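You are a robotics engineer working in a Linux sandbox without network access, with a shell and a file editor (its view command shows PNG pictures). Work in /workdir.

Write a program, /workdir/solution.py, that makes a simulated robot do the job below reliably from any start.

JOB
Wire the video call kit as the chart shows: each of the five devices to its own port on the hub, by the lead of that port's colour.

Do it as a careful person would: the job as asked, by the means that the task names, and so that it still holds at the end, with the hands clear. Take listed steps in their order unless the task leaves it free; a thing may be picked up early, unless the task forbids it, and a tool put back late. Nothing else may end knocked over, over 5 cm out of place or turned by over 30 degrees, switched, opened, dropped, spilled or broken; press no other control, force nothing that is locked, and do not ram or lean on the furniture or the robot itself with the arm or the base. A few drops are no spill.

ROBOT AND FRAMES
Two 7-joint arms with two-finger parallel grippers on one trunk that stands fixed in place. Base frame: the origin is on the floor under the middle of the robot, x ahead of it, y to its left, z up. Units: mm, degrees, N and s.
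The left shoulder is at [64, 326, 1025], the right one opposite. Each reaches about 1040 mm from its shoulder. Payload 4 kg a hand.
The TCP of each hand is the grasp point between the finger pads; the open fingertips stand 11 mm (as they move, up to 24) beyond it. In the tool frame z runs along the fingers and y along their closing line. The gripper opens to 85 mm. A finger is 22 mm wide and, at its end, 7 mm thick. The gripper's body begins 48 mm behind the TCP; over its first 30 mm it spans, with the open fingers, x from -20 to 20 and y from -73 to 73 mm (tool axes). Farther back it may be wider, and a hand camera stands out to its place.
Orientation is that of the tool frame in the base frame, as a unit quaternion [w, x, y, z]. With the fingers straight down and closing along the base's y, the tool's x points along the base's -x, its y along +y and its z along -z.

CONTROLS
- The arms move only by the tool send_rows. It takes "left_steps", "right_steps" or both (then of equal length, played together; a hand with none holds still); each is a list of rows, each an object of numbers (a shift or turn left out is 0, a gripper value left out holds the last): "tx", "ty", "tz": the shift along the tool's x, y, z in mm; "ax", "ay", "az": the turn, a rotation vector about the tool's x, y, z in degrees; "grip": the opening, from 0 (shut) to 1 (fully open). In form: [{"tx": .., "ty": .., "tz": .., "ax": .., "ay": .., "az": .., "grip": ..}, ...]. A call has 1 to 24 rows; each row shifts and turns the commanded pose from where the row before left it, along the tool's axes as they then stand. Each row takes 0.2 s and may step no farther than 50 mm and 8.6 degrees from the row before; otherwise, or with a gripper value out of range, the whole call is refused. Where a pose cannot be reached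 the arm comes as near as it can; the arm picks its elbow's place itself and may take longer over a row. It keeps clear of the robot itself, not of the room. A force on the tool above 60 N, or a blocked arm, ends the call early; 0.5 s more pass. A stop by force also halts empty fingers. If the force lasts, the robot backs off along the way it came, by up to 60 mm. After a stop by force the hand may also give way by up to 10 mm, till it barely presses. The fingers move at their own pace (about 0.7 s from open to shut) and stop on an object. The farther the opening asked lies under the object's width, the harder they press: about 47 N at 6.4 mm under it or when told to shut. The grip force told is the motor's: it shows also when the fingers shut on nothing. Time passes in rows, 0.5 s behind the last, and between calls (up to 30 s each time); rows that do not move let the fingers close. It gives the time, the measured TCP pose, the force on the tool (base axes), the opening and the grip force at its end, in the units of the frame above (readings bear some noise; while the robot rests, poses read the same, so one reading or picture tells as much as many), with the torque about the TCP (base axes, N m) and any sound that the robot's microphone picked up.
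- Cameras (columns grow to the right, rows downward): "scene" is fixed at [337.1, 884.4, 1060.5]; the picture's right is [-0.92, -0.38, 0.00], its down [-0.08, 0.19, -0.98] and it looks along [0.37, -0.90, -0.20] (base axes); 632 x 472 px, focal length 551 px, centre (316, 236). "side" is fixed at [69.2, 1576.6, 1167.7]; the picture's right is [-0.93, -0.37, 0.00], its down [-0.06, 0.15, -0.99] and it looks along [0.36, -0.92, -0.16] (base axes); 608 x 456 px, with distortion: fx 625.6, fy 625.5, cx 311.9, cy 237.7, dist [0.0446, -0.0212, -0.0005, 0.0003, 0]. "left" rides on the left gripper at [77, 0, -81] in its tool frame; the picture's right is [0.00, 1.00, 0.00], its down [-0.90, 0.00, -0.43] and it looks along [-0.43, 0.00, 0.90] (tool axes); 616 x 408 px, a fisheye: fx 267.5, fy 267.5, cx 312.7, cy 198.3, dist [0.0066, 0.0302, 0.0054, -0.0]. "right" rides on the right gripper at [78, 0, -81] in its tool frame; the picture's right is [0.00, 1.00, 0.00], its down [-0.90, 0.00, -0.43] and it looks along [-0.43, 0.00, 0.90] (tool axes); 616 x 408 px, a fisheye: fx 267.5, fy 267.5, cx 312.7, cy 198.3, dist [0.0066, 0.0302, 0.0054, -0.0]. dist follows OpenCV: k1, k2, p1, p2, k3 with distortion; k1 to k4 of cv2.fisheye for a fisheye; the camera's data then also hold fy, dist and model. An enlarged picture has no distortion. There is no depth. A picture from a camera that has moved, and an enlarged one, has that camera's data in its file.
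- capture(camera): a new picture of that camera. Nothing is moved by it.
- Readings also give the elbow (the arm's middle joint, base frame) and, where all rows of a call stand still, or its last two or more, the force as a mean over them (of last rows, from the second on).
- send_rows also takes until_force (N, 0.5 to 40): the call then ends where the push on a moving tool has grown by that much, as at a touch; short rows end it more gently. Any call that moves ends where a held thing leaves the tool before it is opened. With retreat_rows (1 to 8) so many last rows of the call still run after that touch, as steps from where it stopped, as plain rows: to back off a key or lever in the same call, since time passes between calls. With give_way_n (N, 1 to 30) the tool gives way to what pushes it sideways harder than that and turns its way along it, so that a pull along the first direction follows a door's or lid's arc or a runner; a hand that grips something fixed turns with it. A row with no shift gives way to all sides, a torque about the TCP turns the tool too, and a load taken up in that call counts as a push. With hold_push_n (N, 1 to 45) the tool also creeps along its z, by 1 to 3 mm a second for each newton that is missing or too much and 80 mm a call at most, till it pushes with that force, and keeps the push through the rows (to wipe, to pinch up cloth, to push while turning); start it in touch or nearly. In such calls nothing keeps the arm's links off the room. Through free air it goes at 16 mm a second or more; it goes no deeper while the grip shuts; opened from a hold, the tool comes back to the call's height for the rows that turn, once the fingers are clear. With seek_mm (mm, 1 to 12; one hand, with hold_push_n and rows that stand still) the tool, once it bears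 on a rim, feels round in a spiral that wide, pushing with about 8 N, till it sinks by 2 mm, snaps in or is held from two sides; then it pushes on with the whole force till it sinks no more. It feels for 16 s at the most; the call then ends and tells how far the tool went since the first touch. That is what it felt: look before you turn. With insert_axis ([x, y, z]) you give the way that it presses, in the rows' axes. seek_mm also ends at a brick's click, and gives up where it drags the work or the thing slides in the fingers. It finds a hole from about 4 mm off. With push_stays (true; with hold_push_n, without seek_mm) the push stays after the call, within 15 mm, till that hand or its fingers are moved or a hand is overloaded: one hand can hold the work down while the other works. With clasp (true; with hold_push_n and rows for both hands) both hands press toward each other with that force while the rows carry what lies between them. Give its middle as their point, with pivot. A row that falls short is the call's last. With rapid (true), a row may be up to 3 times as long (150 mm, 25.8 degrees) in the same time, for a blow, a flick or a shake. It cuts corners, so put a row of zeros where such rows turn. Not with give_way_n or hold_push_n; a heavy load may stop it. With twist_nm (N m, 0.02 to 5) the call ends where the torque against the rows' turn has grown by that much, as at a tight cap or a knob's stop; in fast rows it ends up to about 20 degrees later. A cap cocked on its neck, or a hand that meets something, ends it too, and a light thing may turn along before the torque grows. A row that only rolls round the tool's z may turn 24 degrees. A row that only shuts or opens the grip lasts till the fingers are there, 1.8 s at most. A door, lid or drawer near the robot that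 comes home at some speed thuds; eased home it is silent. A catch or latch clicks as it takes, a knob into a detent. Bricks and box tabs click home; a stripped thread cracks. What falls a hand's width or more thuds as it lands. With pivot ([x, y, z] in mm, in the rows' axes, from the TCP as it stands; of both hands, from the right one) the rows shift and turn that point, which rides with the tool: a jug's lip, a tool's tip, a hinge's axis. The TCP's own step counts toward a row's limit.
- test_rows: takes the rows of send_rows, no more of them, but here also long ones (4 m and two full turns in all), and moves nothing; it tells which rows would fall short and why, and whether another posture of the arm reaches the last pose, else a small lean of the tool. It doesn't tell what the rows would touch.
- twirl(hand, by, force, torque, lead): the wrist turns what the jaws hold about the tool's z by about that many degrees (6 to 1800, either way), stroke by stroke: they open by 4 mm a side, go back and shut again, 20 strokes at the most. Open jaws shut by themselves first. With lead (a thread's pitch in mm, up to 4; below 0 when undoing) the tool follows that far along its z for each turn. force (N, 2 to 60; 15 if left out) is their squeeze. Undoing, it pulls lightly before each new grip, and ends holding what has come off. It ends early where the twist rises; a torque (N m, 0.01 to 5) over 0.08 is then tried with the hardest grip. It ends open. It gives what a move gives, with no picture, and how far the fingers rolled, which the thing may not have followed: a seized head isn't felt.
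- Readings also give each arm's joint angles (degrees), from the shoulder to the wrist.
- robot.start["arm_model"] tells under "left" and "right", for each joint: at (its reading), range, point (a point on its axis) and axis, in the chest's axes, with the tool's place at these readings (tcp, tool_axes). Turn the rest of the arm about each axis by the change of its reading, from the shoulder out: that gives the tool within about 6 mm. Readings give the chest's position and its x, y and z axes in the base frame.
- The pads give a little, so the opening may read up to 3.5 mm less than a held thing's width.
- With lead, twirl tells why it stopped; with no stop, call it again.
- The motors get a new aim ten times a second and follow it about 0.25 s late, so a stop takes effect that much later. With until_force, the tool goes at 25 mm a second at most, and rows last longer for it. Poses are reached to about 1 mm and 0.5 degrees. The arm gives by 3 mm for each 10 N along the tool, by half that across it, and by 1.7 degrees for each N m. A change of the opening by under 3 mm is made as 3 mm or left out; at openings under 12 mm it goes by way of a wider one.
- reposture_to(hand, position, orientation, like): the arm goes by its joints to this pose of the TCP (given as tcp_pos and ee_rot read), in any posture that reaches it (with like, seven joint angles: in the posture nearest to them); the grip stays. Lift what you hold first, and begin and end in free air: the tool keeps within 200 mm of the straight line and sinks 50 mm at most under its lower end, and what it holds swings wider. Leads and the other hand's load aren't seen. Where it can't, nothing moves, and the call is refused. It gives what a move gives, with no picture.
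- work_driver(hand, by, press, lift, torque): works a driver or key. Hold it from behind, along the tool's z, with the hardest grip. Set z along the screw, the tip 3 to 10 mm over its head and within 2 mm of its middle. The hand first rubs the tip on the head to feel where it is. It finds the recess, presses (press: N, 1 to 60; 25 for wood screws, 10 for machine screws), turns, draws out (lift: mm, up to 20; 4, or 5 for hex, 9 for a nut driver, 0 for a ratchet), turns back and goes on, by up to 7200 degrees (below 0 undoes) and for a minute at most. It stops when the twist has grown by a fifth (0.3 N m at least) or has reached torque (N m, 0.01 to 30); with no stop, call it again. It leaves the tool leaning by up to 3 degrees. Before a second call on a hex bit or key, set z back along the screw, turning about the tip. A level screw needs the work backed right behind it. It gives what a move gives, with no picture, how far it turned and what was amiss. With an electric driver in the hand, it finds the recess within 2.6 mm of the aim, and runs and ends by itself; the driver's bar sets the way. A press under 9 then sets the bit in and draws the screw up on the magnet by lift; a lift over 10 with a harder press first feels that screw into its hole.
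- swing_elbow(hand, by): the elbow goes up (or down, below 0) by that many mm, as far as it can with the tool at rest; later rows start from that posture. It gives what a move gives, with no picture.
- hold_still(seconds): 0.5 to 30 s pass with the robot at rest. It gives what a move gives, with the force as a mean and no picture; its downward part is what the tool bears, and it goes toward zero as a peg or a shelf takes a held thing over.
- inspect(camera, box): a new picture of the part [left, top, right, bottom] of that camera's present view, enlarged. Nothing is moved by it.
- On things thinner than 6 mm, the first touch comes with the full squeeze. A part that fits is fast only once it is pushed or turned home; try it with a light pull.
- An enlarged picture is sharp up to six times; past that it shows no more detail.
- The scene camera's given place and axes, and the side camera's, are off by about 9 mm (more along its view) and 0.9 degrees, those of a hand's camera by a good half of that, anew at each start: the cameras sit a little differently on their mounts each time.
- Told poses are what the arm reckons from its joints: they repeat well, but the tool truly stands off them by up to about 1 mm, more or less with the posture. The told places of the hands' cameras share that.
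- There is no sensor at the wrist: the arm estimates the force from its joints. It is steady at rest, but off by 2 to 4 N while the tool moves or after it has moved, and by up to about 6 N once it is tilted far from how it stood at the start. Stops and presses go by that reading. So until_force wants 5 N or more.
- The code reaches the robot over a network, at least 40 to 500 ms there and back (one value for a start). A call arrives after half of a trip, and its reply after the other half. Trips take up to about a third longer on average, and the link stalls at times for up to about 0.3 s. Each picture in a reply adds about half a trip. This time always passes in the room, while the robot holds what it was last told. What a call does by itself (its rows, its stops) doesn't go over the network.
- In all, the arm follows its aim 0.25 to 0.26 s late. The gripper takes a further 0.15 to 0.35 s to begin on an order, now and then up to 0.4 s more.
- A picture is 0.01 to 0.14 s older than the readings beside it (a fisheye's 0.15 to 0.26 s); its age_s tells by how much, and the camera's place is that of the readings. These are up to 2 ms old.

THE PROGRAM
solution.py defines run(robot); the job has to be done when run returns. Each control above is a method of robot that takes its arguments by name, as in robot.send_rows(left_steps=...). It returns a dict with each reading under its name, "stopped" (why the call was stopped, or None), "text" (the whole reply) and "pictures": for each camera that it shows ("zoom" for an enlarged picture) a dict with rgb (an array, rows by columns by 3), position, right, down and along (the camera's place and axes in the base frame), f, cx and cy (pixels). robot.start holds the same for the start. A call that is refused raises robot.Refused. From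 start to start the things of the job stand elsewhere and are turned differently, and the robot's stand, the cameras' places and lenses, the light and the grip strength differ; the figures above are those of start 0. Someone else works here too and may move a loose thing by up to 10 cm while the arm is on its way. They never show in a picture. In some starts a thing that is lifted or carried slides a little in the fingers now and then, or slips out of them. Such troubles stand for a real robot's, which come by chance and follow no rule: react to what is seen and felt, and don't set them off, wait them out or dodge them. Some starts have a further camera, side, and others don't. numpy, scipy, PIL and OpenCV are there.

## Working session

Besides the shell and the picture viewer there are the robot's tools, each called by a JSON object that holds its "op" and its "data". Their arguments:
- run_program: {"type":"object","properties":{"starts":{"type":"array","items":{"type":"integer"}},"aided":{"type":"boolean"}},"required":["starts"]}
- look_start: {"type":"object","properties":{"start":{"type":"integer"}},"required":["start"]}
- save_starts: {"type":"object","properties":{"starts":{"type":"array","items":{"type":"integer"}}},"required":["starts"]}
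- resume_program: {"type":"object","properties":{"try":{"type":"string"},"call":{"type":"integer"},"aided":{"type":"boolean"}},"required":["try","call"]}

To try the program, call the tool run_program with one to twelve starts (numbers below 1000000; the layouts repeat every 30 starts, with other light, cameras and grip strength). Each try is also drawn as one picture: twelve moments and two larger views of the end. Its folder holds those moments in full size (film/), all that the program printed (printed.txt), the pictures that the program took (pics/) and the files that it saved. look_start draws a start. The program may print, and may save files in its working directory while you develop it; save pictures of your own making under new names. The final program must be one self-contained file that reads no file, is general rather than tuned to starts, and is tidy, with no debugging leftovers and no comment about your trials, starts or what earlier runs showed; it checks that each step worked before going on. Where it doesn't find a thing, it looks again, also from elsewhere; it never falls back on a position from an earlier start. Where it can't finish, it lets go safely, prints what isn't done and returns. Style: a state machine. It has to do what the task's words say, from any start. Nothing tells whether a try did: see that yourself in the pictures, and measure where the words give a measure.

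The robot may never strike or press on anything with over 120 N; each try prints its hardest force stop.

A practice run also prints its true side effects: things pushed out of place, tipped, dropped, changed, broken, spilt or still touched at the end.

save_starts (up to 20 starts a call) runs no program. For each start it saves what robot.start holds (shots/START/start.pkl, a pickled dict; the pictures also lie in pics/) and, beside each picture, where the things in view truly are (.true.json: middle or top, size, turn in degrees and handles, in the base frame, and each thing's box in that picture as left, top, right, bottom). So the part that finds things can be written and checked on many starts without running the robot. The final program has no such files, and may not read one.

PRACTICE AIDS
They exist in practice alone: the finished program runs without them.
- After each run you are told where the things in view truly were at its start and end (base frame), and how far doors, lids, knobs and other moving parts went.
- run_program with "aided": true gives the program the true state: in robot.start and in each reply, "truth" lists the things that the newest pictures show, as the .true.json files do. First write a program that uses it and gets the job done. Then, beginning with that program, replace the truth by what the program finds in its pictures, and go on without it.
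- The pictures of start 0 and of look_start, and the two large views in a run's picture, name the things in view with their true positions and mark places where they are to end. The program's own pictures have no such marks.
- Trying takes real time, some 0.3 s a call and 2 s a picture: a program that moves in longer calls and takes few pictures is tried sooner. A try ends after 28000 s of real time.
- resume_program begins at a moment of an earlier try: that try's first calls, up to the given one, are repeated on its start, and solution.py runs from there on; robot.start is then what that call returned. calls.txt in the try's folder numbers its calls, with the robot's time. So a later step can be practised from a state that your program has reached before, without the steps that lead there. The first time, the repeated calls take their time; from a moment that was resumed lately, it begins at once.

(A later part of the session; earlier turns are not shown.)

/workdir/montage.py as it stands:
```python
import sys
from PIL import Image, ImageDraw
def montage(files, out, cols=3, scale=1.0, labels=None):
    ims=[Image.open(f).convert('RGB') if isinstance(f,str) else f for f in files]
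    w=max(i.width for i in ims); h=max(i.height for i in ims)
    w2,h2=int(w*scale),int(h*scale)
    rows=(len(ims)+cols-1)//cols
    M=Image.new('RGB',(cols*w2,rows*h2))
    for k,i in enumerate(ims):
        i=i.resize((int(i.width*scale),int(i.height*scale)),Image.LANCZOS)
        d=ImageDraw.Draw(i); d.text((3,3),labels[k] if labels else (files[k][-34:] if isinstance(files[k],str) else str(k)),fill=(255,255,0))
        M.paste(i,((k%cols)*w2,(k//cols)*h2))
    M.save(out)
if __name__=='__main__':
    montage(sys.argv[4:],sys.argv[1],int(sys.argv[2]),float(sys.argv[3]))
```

View /workdir/tmp/m1.png

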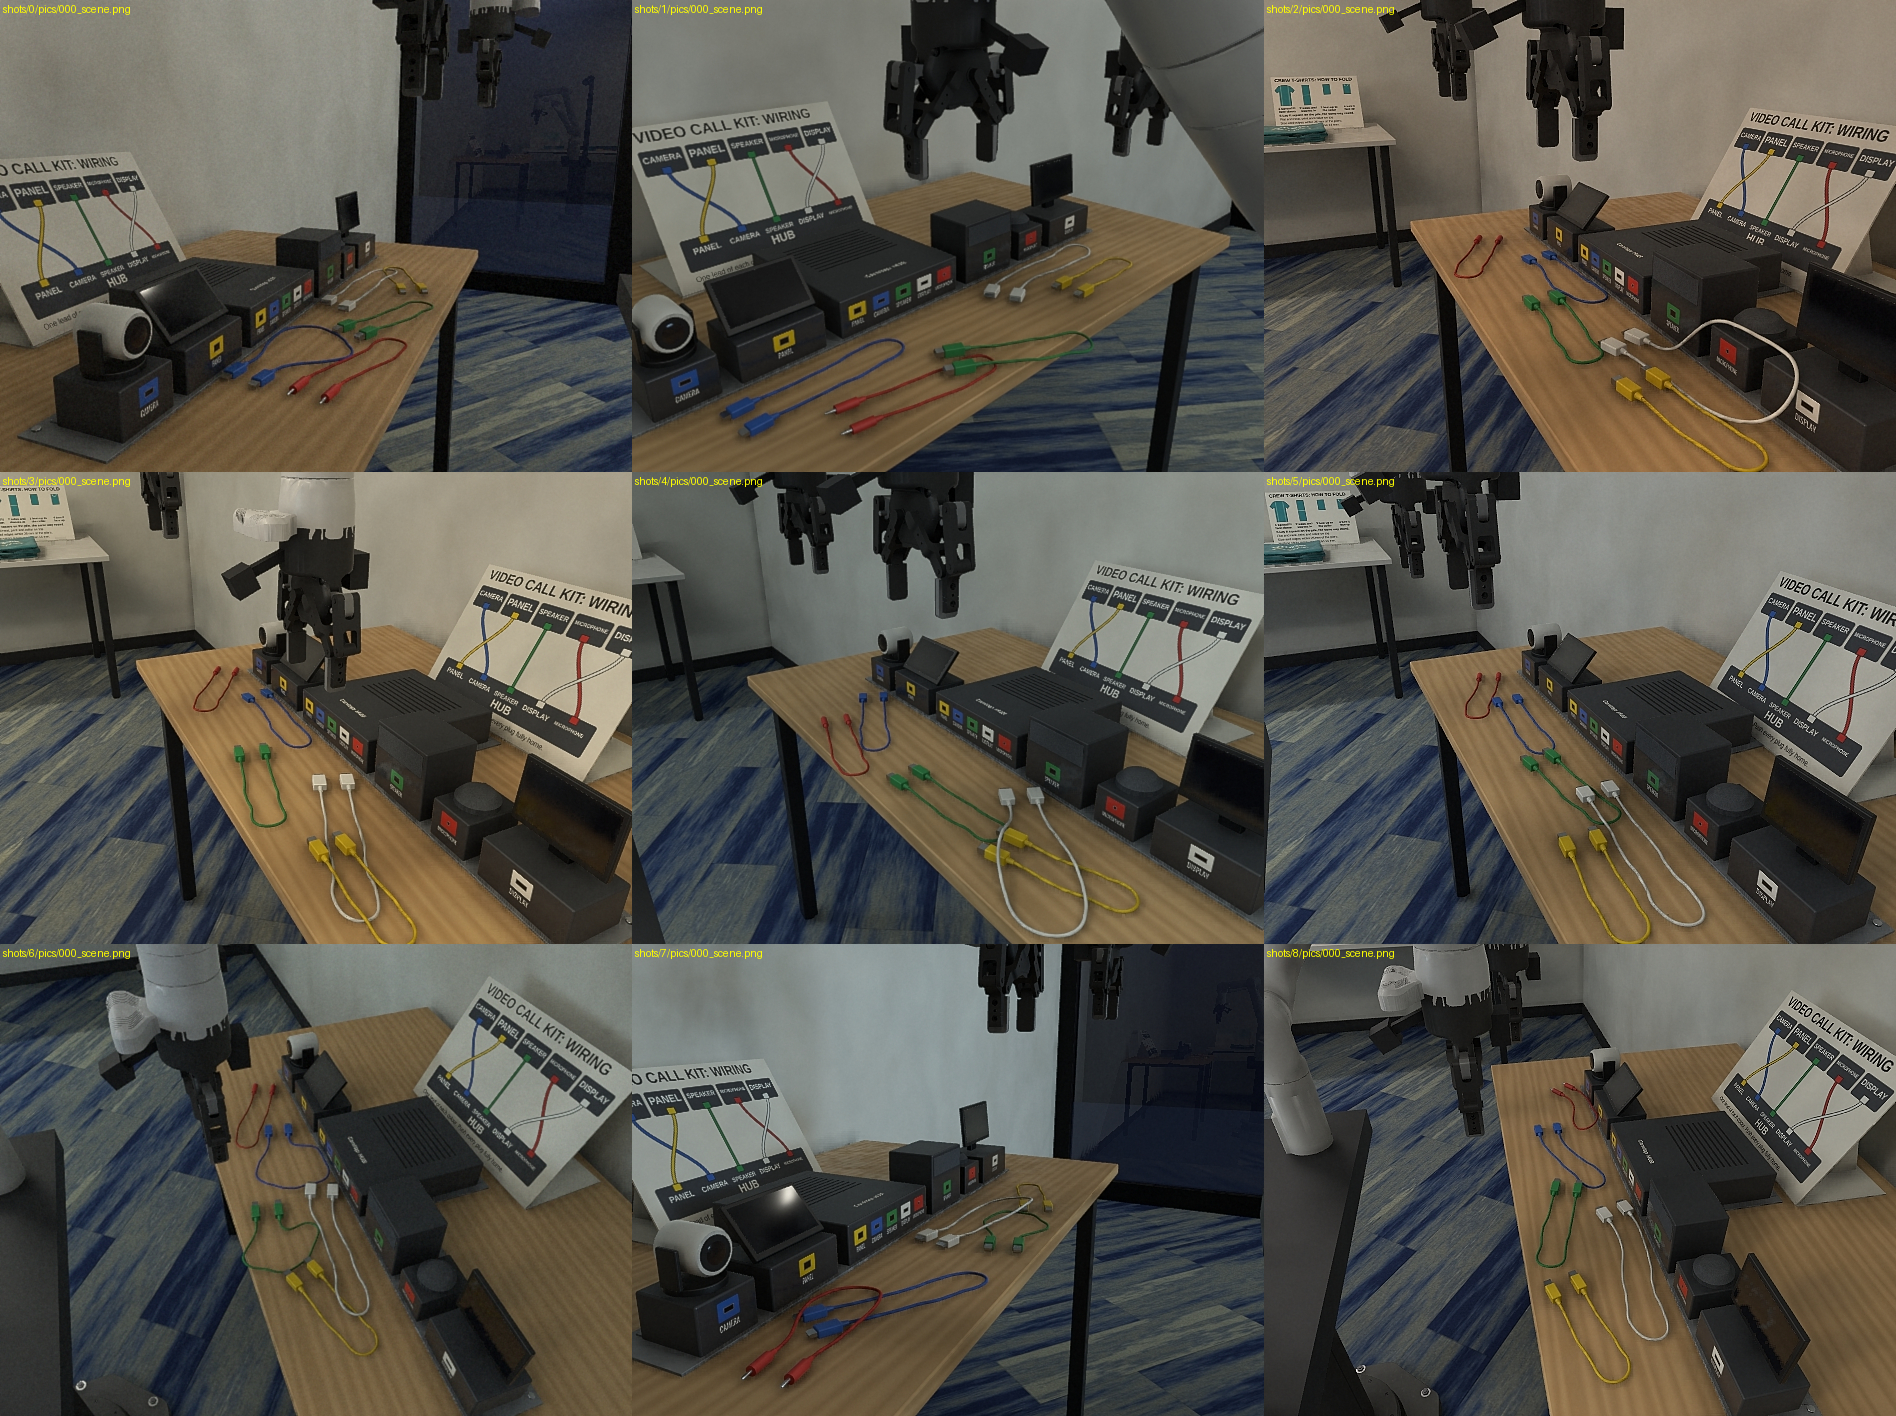

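View /workdir/tmp/m2.png

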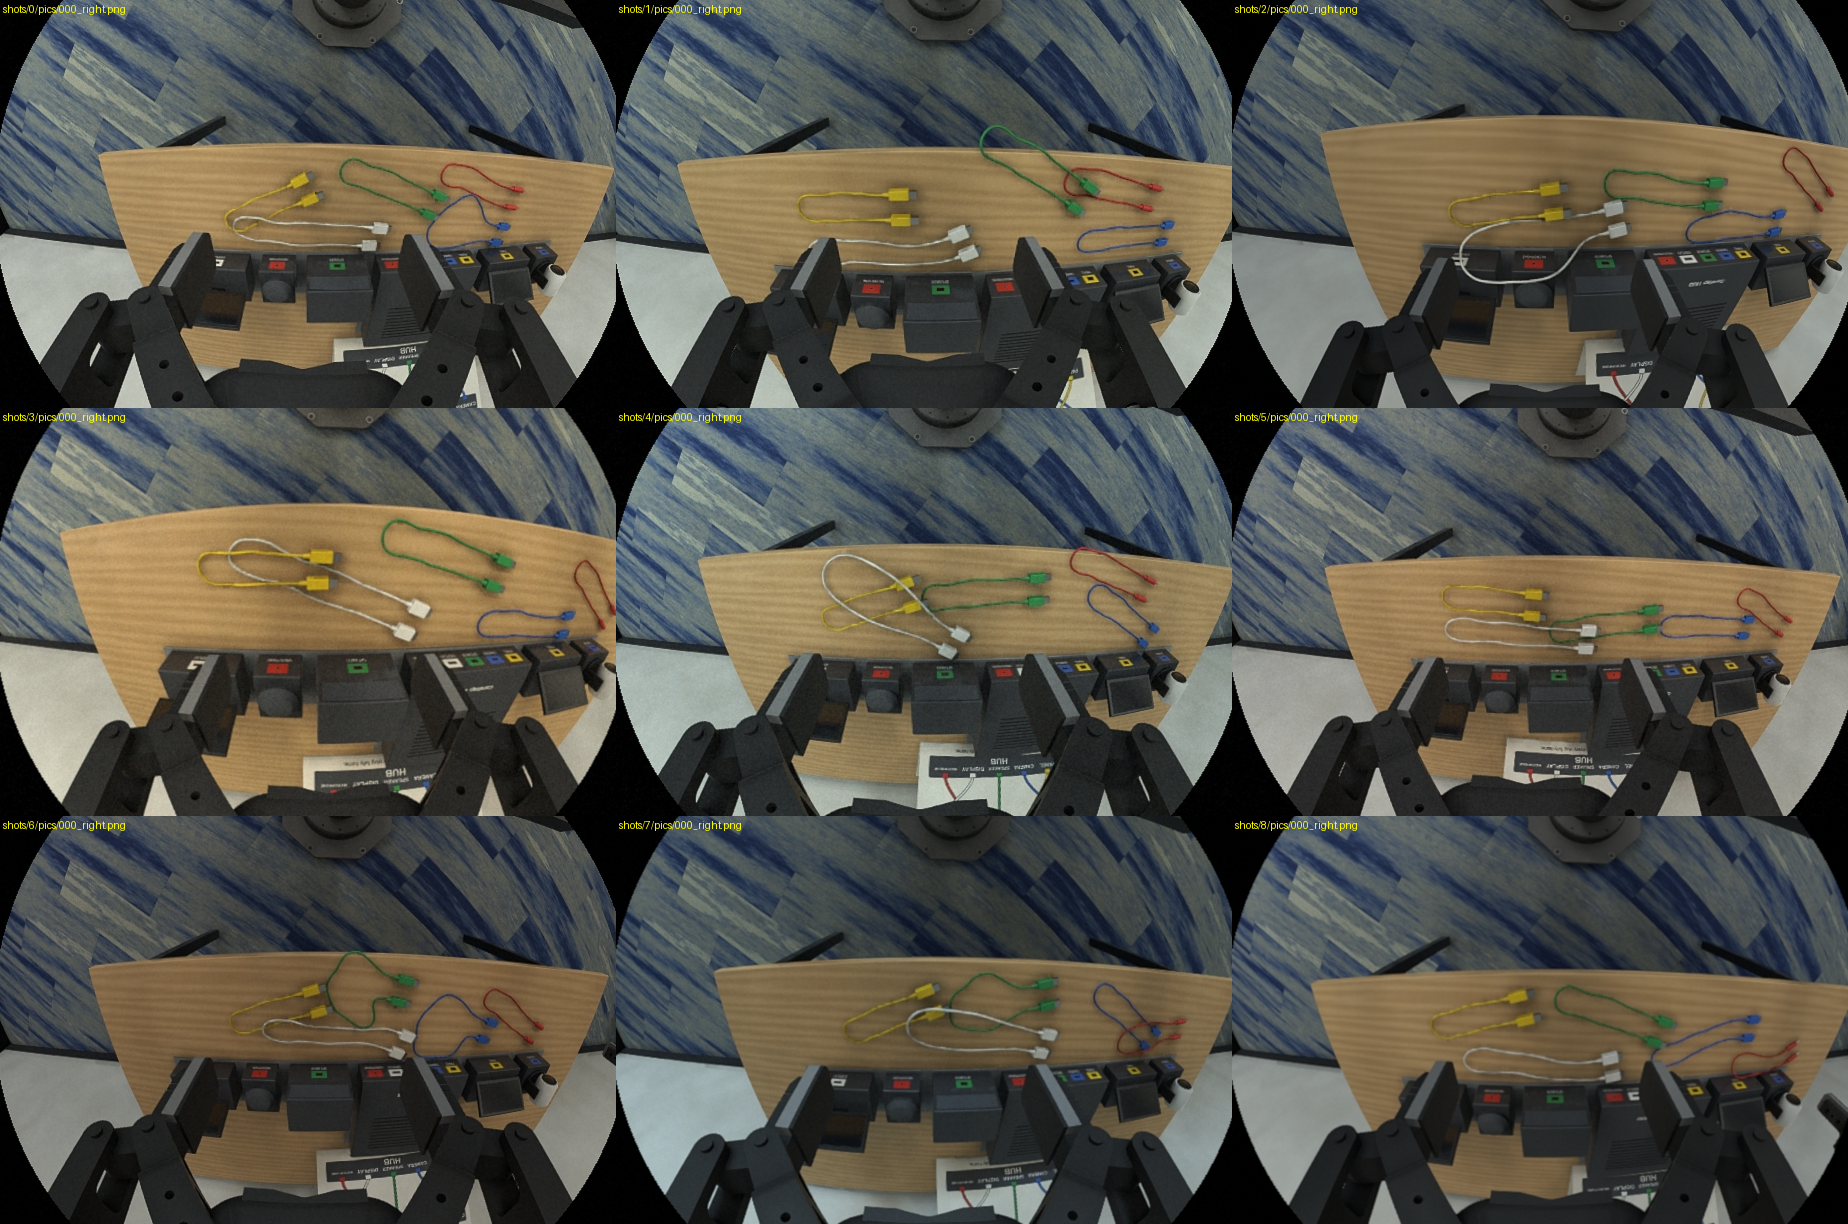

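```bash
cd /workdir; python3 montage.py tmp/m1.png 3 1.0 shots/{9,10,11,12,13,14,15,16,17,18,19,20}/pics/000_right.png
python3 montage.py tmp/m2.png 3 1.0 shots/{21,22,23,24,25,26,27,28,29,30,31}/pics/000_right.png
python3 - <<'E'
import json,pickle,glob
for s in range(32):
    th={}
    names=set()
    for f in glob.glob(f'shots/{s}/pics/*.true.json'):
        for t in json.load(open(f))['things']:
            names.add(t['name'])
            if 'plug' in t['name']: th[(t['name'],tuple(t['centre']))]=t
    st=pickle.load(open(f'shots/{s}/start.pkl','rb'))
    print(s,len(names),list(st['pictures']),st['left_tcp_pos'],st['right_tcp_pos'],st['chest position'], st['pictures']['left']['f'],st['pictures']['right']['f'],st['pictures']['left']['rgb'].shape)
    print('   ',' | '.join(f"{k[0][0]} {k[1][0]:.0f},{k[1][1]:.0f},{k[1][2]:.0f} y{t.get('yaw',0):.0f} t{t.get('tilt')}" for k,t in sorted(th.items())))
E
```

```text
0 10 ['scene', 'right', 'left', 'side'] [458.4, 291.0, 1099.1] [435.6, -144.5, 1103.7] [0.1, 0.1, 1024.8] 267.5 267.5 (408, 616, 3)
    b 645,305,745 y-7 t90 | b 689,299,745 y-8 t90 | g 568,108,747 y-21 t90 | g 609,93,747 y-21 t90 | r 551,314,746 y-6 t90 | r 595,309,746 y-6 t90 | w 641,-6,746 y-6 t90 | w 682,-24,746 y0 t90 | y 540,-161,747 y28 t90 | y 577,-143,747 y24 t90
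1 10 ['scene', 'right', 'left', 'side'] [453.1, 299.1, 1060.7] [455.5, -62.4, 1019.7] [-0.1, -0.0, 1024.7] 267.5 267.5 (408, 616, 3)
    b 617,455,745 y2 t90 | b 661,456,745 y2 t90 | g 530,207,747 y-28 t89 | g 570,187,747 y-28 t90 | r 531,373,746 y-10 t90 | r 574,365,746 y-10 t90 | w 616,-12,746 y26 t90 | w 656,7,746 y26 t90 | y 545,-103,747 y1 t90 | y 589,-102,747 y1 t90
2 10 ['scene', 'right', 'left', 'side'] [495.1, 223.7, 1062.9] [509.0, -190.1, 1036.9] [0.0, 0.0, 1024.8] 267.5 267.5 (408, 616, 3)
    b 638,301,745 y10 t90 | b 682,309,745 y10 t90 | g 571,102,747 y4 t90 | g 615,105,747 y4 t90 | r 584,467,746 y-28 t90 | r 622,446,746 y-28 t90 | w 621,-81,746 y17 t90 | w 663,-68,746 y17 t90 | y 588,-182,747 y9 t90 | y 631,-175,747 y9 t90
3 10 ['scene', 'right', 'left', 'side'] [469.2, 274.3, 1112.1] [534.1, -101.2, 1008.4] [0.1, -0.2, 1024.7] 267.5 267.5 (408, 616, 3)
    b 644,408,745 y6 t90 | b 688,412,745 y6 t90 | g 543,190,747 y-14 t90 | g 586,179,747 y-14 t90 | r 634,585,746 y-33 t90 | r 671,561,746 y-33 t90 | w 625,52,746 y-22 t90 | w 666,35,746 y-23 t90 | y 548,-93,747 y-2 t89 | y 585,-98,747 y0 t88
4 10 ['scene', 'right', 'left', 'side'] [472.4, 269.0, 1072.5] [454.0, -74.2, 1084.8] [-0.1, -0.0, 1024.9] 267.5 267.5 (408, 616, 3)
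    b 640,460,745 y-27 t90 | b 679,439,745 y-27 t90 | g 528,118,747 y6 t90 | g 572,123,747 y6 t90 | r 523,393,746 y-16 t90 | r 565,381,746 y-16 t90 | w 640,-13,746 y-30 t90 | w 678,-35,746 y-31 t90 | y 540,-109,747 y19 t90 | y 582,-96,747 y19 t92
5 10 ['scene', 'right', 'left', 'side'] [452.6, 300.6, 1048.4] [441.8, -127.5, 1102.9] [-0.0, -0.1, 1024.7] 267.5 267.5 (408, 616, 3)
    b 603,357,745 y-2 t90 | b 647,355,745 y-2 t90 | g 575,89,747 y9 t90 | g 619,96,747 y9 t91 | r 607,510,746 y-21 t90 | r 648,494,746 y-21 t90 | w 620,-34,747 y-4 t88 | w 663,-36,746 y-4 t90 | y 544,-136,747 y-6 t90 | y 588,-141,747 y-6 t90
6 10 ['scene', 'right', 'left', 'side'] [512.5, 332.3, 1021.0] [447.6, -104.4, 1112.5] [-0.0, 0.0, 1024.8] 267.5 267.5 (408, 616, 3)
    b 613,292,745 y-15 t90 | b 655,281,745 y-15 t90 | g 523,69,747 y-12 t90 | g 566,59,747 y-12 t90 | r 626,458,746 y-24 t90 | r 666,440,746 y-24 t90 | w 641,88,746 y-22 t90 | w 682,72,746 y-22 t90 | y 544,-104,747 y18 t90 | y 586,-91,747 y18 t90
7 10 ['scene', 'right', 'left', 'side'] [473.7, 267.0, 1078.2] [445.9, -110.2, 1094.2] [0.0, -0.0, 1024.7] 267.5 267.5 (408, 616, 3)
    b 624,436,745 y-30 t90 | b 662,413,745 y-30 t90 | g 515,101,747 y15 t90 | g 558,112,747 y15 t90 | r 599,520,746 y7 t90 | r 642,526,746 y7 t90 | w 620,128,746 y-12 t90 | w 664,119,746 y-12 t90 | y 532,-112,747 y23 t90 | y 572,-95,747 y23 t90
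8 10 ['scene', 'right', 'left', 'side'] [514.6, 175.5, 1033.2] [432.5, -155.6, 1064.4] [0.0, 0.1, 1024.7] 267.5 267.5 (408, 616, 3)
    b 562,272,745 y1 t90 | b 606,273,745 y1 t90 | g 564,58,747 y-19 t90 | g 606,43,747 y-19 t90 | r 635,443,746 y33 t90 | r 671,467,746 y33 t90 | w 640,-39,746 y14 t90 | w 682,-28,746 y14 t90 | y 516,-200,747 y14 t90 | y 558,-189,747 y14 t90
9 10 ['scene', 'right', 'left', 'side'] [477.9, 259.1, 1063.2] [511.4, -184.6, 1030.6] [0.1, 0.1, 1024.8] 267.5 267.5 (408, 616, 3)
    b 643,318,745 y7 t90 | b 686,323,745 y7 t90 | g 590,68,747 y-6 t90 | g 634,63,747 y-6 t90 | r 541,439,746 y-29 t90 | r 579,417,746 y-29 t90 | w 614,-25,746 y24 t90 | w 654,-7,746 y24 t90 | y 592,-141,747 y6 t90 | y 635,-136,747 y6 t90
10 10 ['scene', 'right', 'left', 'side'] [403.3, 220.1, 1089.2] [514.0, -174.5, 1013.8] [0.0, 0.2, 1025.0] 267.5 267.5 (408, 616, 3)
    b 633,415,745 y-6 t90 | b 677,410,745 y-6 t90 | g 549,167,747 y17 t90 | g 591,180,747 y17 t90 | r 594,503,746 y32 t90 | r 632,526,746 y32 t90 | w 641,119,746 y7 t90 | w 685,124,746 y7 t90 | y 508,-102,747 y-1 t90 | y 552,-103,747 y-1 t90
11 10 ['scene', 'right', 'left', 'side'] [525.9, 313.7, 1063.9] [434.1, -152.3, 1110.3] [0.0, -0.0, 1024.8] 267.5 267.5 (408, 616, 3)
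    b 621,302,745 y-24 t90 | b 662,285,745 y-24 t90 | g 552,124,747 y15 t90 | g 595,135,747 y15 t90 | r 572,475,746 y25 t90 | r 611,494,746 y25 t90 | w 627,32,746 y-2 t90 | w 671,31,746 y-2 t90 | y 508,-113,747 y0 t90 | y 552,-113,747 y0 t90
12 10 ['scene', 'right', 'left', 'side'] [454.5, 352.9, 1052.4] [444.6, -116.6, 1096.6] [-0.0, 0.0, 1024.8] 267.5 267.5 (408, 616, 3)
    b 639,417,745 y-18 t90 | b 681,403,745 y-19 t90 | g 556,190,747 y-2 t90 | g 600,188,747 y-5 t90 | r 647,565,746 y29 t90 | r 685,586,746 y28 t90 | w 611,103,746 y2 t90 | w 653,106,746 y4 t90 | y 543,-42,747 y-16 t90 | y 585,-54,747 y-16 t90
13 10 ['scene', 'right', 'left', 'side'] [488.0, 239.1, 1053.5] [511.9, -181.7, 1022.5] [0.2, -0.0, 1024.8] 267.5 267.5 (408, 616, 3)
    b 623,384,745 y-25 t90 | b 663,365,745 y-25 t90 | g 532,174,747 y-13 t90 | g 574,164,747 y-13 t90 | r 648,542,746 y14 t90 | r 690,552,746 y14 t90 | w 644,115,746 y-14 t90 | w 687,105,746 y-14 t90 | y 526,-94,747 y-15 t90 | y 568,-105,747 y-15 t90
14 10 ['scene', 'right', 'left', 'side'] [475.3, 263.5, 1076.2] [521.3, -154.2, 1006.5] [0.1, 0.1, 1024.9] 267.5 267.5 (408, 616, 3)
    b 634,410,745 y3 t90 | b 678,412,745 y3 t90 | g 594,84,747 y26 t90 | g 634,104,747 y26 t90 | r 634,327,746 y-6 t90 | r 677,323,746 y-6 t90 | w 638,-2,746 y23 t90 | w 678,16,746 y23 t90 | y 514,-128,747 y0 t90 | y 558,-129,747 y0 t90
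15 10 ['scene', 'right', 'left', 'side'] [457.9, 292.6, 1040.8] [436.4, -146.0, 1064.4] [0.2, 0.1, 1024.9] 267.5 267.5 (408, 616, 3)
    b 626,487,745 y-23 t90 | b 667,470,745 y-23 t90 | g 519,227,747 y-25 t90 | g 559,209,747 y-25 t90 | r 634,374,746 y0 t90 | r 678,374,746 y0 t90 | w 618,113,746 y-22 t90 | w 659,97,746 y-22 t90 | y 520,-35,747 y-27 t90 | y 559,-55,747 y-27 t90
16 10 ['scene', 'right', 'left', 'side'] [482.4, 249.9, 1038.8] [436.4, -146.7, 1114.0] [-0.0, 0.1, 1024.9] 267.5 267.5 (408, 616, 3)
    b 623,379,745 y-8 t90 | b 667,373,745 y-8 t90 | g 602,160,747 y6 t90 | g 646,165,747 y6 t90 | r 601,477,746 y15 t90 | r 644,488,746 y15 t90 | w 621,2,746 y22 t90 | w 662,19,746 y22 t90 | y 585,-138,747 y2 t90 | y 629,-137,747 y2 t90
17 10 ['scene', 'right', 'left', 'side'] [465.1, 282.7, 1052.4] [426.6, -170.9, 1061.4] [0.0, -0.1, 1024.8] 267.5 267.5 (408, 616, 3)
    b 621,311,745 y29 t90 | b 659,333,745 y29 t90 | g 586,106,747 y4 t90 | g 630,109,747 y4 t90 | r 549,424,746 y2 t90 | r 593,426,746 y2 t90 | w 638,-7,746 y-30 t90 | w 676,-30,746 y-27 t90 | y 514,-109,747 y5 t90 | y 557,-104,747 y3 t90
18 10 ['scene', 'right', 'left', 'side'] [529.9, 334.0, 1007.2] [519.7, -158.2, 1036.4] [0.1, 0.0, 1024.9] 267.5 267.5 (408, 616, 3)
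    b 624,363,745 y21 t90 | b 665,379,745 y21 t90 | g 535,164,747 y-33 t90 | g 571,140,747 y-33 t90 | r 615,504,746 y4 t90 | r 659,506,746 y4 t90 | w 638,36,746 y7 t90 | w 681,42,746 y7 t90 | y 547,-102,747 y3 t90 | y 591,-99,747 y3 t90
19 10 ['scene', 'right', 'left', 'side'] [426.3, 337.4, 1093.1] [372.8, -51.7, 1043.6] [-0.0, 0.1, 1024.7] 267.5 267.5 (408, 616, 3)
    b 615,531,745 y-12 t90 | b 658,522,745 y-12 t90 | g 551,163,747 y40 t90 | g 584,191,747 y40 t90 | r 527,474,746 y-27 t90 | r 566,454,746 y-27 t90 | w 644,159,746 y-28 t90 | w 683,138,746 y-28 t90 | y 540,-64,747 y15 t90 | y 583,-53,747 y15 t90
20 10 ['scene', 'right', 'left', 'side'] [434.1, 150.0, 1086.7] [407.7, -212.8, 1102.1] [0.1, -0.0, 1024.8] 267.5 267.5 (408, 616, 3)
    b 610,272,745 y-25 t90 | b 650,253,745 y-25 t90 | g 565,37,747 y30 t92 | g 600,62,747 y29 t90 | r 539,377,746 y19 t90 | r 580,391,746 y19 t90 | w 637,-114,746 y-27 t90 | w 679,-128,746 y-25 t90 | y 539,-174,747 y-3 t90 | y 584,-175,747 y1 t89
21 10 ['scene', 'right', 'left', 'side'] [402.6, 222.4, 1114.7] [516.6, -167.1, 1022.3] [-0.0, -0.0, 1024.8] 267.5 267.5 (408, 616, 3)
    b 641,303,745 y7 t90 | b 685,308,745 y7 t90 | g 595,96,747 y4 t90 | g 639,99,747 y4 t90 | r 621,472,746 y31 t90 | r 659,495,746 y31 t90 | w 638,-40,746 y-5 t90 | w 682,-44,746 y-5 t90 | y 537,-185,747 y2 t90 | y 581,-184,747 y2 t90
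22 10 ['scene', 'right', 'left', 'side'] [524.6, 382.3, 1032.8] [516.6, -167.5, 1026.3] [0.0, 0.1, 1024.7] 267.5 267.5 (408, 616, 3)
    b 626,452,746 y6 t90 | b 670,457,745 y6 t90 | g 520,215,747 y14 t90 | g 563,226,747 y14 t90 | r 632,525,746 y28 t90 | r 670,546,746 y28 t90 | w 629,24,746 y27 t90 | w 668,44,746 y27 t90 | y 545,-121,747 y-11 t90 | y 588,-130,747 y-11 t90
23 10 ['scene', 'right', 'left', 'side'] [546.4, 435.4, 1053.9] [372.5, -52.9, 1036.1] [0.0, 0.1, 1024.8] 267.5 267.5 (408, 616, 3)
    b 648,551,745 y-36 t90 | b 684,526,746 y-36 t91 | g 584,189,747 y21 t90 | g 625,205,747 y21 t90 | r 546,484,746 y-28 t90 | r 585,463,746 y-28 t90 | w 639,104,746 y28 t90 | w 678,125,746 y28 t90 | y 509,-44,747 y8 t90 | y 552,-38,747 y8 t90
24 10 ['scene', 'right', 'left', 'side'] [484.6, 244.4, 1061.6] [437.0, -145.9, 1055.9] [-0.0, -0.1, 1024.8] 267.5 267.5 (408, 616, 3)
    b 631,414,745 y-5 t90 | b 675,410,745 y-5 t90 | g 530,148,747 y19 t90 | g 572,163,747 y19 t90 | r 569,474,746 y11 t90 | r 612,483,746 y11 t90 | w 610,37,746 y-5 t90 | w 654,33,746 y-5 t90 | y 515,-132,747 y9 t90 | y 559,-125,747 y9 t90
25 10 ['scene', 'right', 'left', 'side'] [505.1, 200.5, 1033.3] [419.3, -189.0, 1084.3] [-0.0, 0.0, 1024.7] 267.5 267.5 (408, 616, 3)
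    b 607,195,745 y3 t90 | b 651,197,745 y3 t90 | g 549,2,747 y1 t90 | g 593,2,747 y1 t90 | r 636,317,746 y22 t90 | r 676,333,746 y22 t90 | w 645,-21,746 y-19 t90 | w 686,-35,746 y-18 t90 | y 526,-215,747 y10 t90 | y 570,-208,747 y10 t90
26 10 ['scene', 'right', 'left', 'side'] [438.2, 322.4, 1059.4] [441.0, -127.2, 1044.0] [0.1, -0.0, 1024.8] 267.5 267.5 (408, 616, 3)
    b 640,356,745 y-23 t90 | b 681,340,745 y-23 t90 | g 525,201,747 y-36 t90 | g 560,175,747 y-36 t90 | r 541,352,746 y-34 t90 | r 578,328,746 y-34 t90 | w 607,70,746 y2 t90 | w 651,72,746 y2 t90 | y 545,-118,747 y-13 t90 | y 588,-127,747 y-13 t90
27 10 ['scene', 'right', 'left', 'side'] [475.8, 408.1, 1085.2] [455.0, -69.3, 1080.7] [0.0, -0.0, 1024.6] 267.5 267.5 (408, 616, 3)
    b 643,435,746 y-37 t90 | b 679,409,745 y-37 t90 | g 592,205,747 y-18 t90 | g 634,191,747 y-18 t90 | r 646,638,746 y2 t90 | r 690,640,746 y2 t90 | w 615,112,746 y-21 t90 | w 656,96,746 y-21 t90 | y 516,-40,747 y16 t90 | y 558,-28,747 y16 t90
28 10 ['scene', 'right', 'left', 'side'] [482.1, 250.9, 1043.8] [438.3, -137.2, 1065.5] [0.2, -0.2, 1024.8] 267.5 267.5 (408, 616, 3)
    b 646,351,745 y-5 t90 | b 690,347,745 y-5 t90 | g 548,106,747 y-23 t90 | g 589,88,747 y-23 t90 | r 585,480,746 y-29 t90 | r 623,458,746 y-29 t90 | w 624,-17,746 y-25 t90 | w 664,-36,746 y-25 t90 | y 529,-122,747 y-3 t90 | y 573,-124,747 y-3 t90
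29 10 ['scene', 'right', 'left', 'side'] [481.0, 252.9, 1072.0] [428.0, -167.3, 1110.1] [-0.1, 0.1, 1024.9] 267.5 267.5 (408, 616, 3)
    b 636,408,745 y-28 t90 | b 675,388,745 y-28 t90 | g 566,74,747 y26 t90 | g 606,93,747 y26 t90 | r 635,509,746 y14 t90 | r 678,519,746 y14 t90 | w 636,-92,746 y23 t90 | w 677,-75,746 y23 t90 | y 521,-147,747 y-9 t90 | y 565,-154,747 y-9 t90
30 10 ['scene', 'right', 'left', 'side'] [400.7, 226.6, 1109.9] [424.3, -177.5, 1105.7] [0.1, -0.1, 1024.7] 267.5 267.5 (408, 616, 3)
    b 645,306,745 y-7 t90 | b 689,300,745 y-7 t90 | g 568,109,747 y-21 t90 | g 609,93,747 y-21 t90 | r 551,314,746 y-6 t90 | r 595,309,746 y-6 t90 | w 641,-6,746 y-6 t90 | w 682,-24,746 y0 t90 | y 540,-161,747 y28 t90 | y 577,-143,747 y24 t90
31 10 ['scene', 'right', 'left', 'side'] [539.9, 395.8, 1035.3] [444.4, -118.0, 1038.9] [0.1, -0.1, 1024.7] 267.5 267.5 (408, 616, 3)
    b 617,455,745 y2 t90 | b 661,457,745 y2 t90 | g 530,207,747 y-28 t89 | g 570,187,747 y-28 t90 | r 531,373,746 y-10 t90 | r 574,366,746 y-10 t90 | w 616,-12,746 y26 t90 | w 656,7,746 y26 t90 | y 545,-102,747 y1 t90 | y 589,-102,747 y1 t90
```

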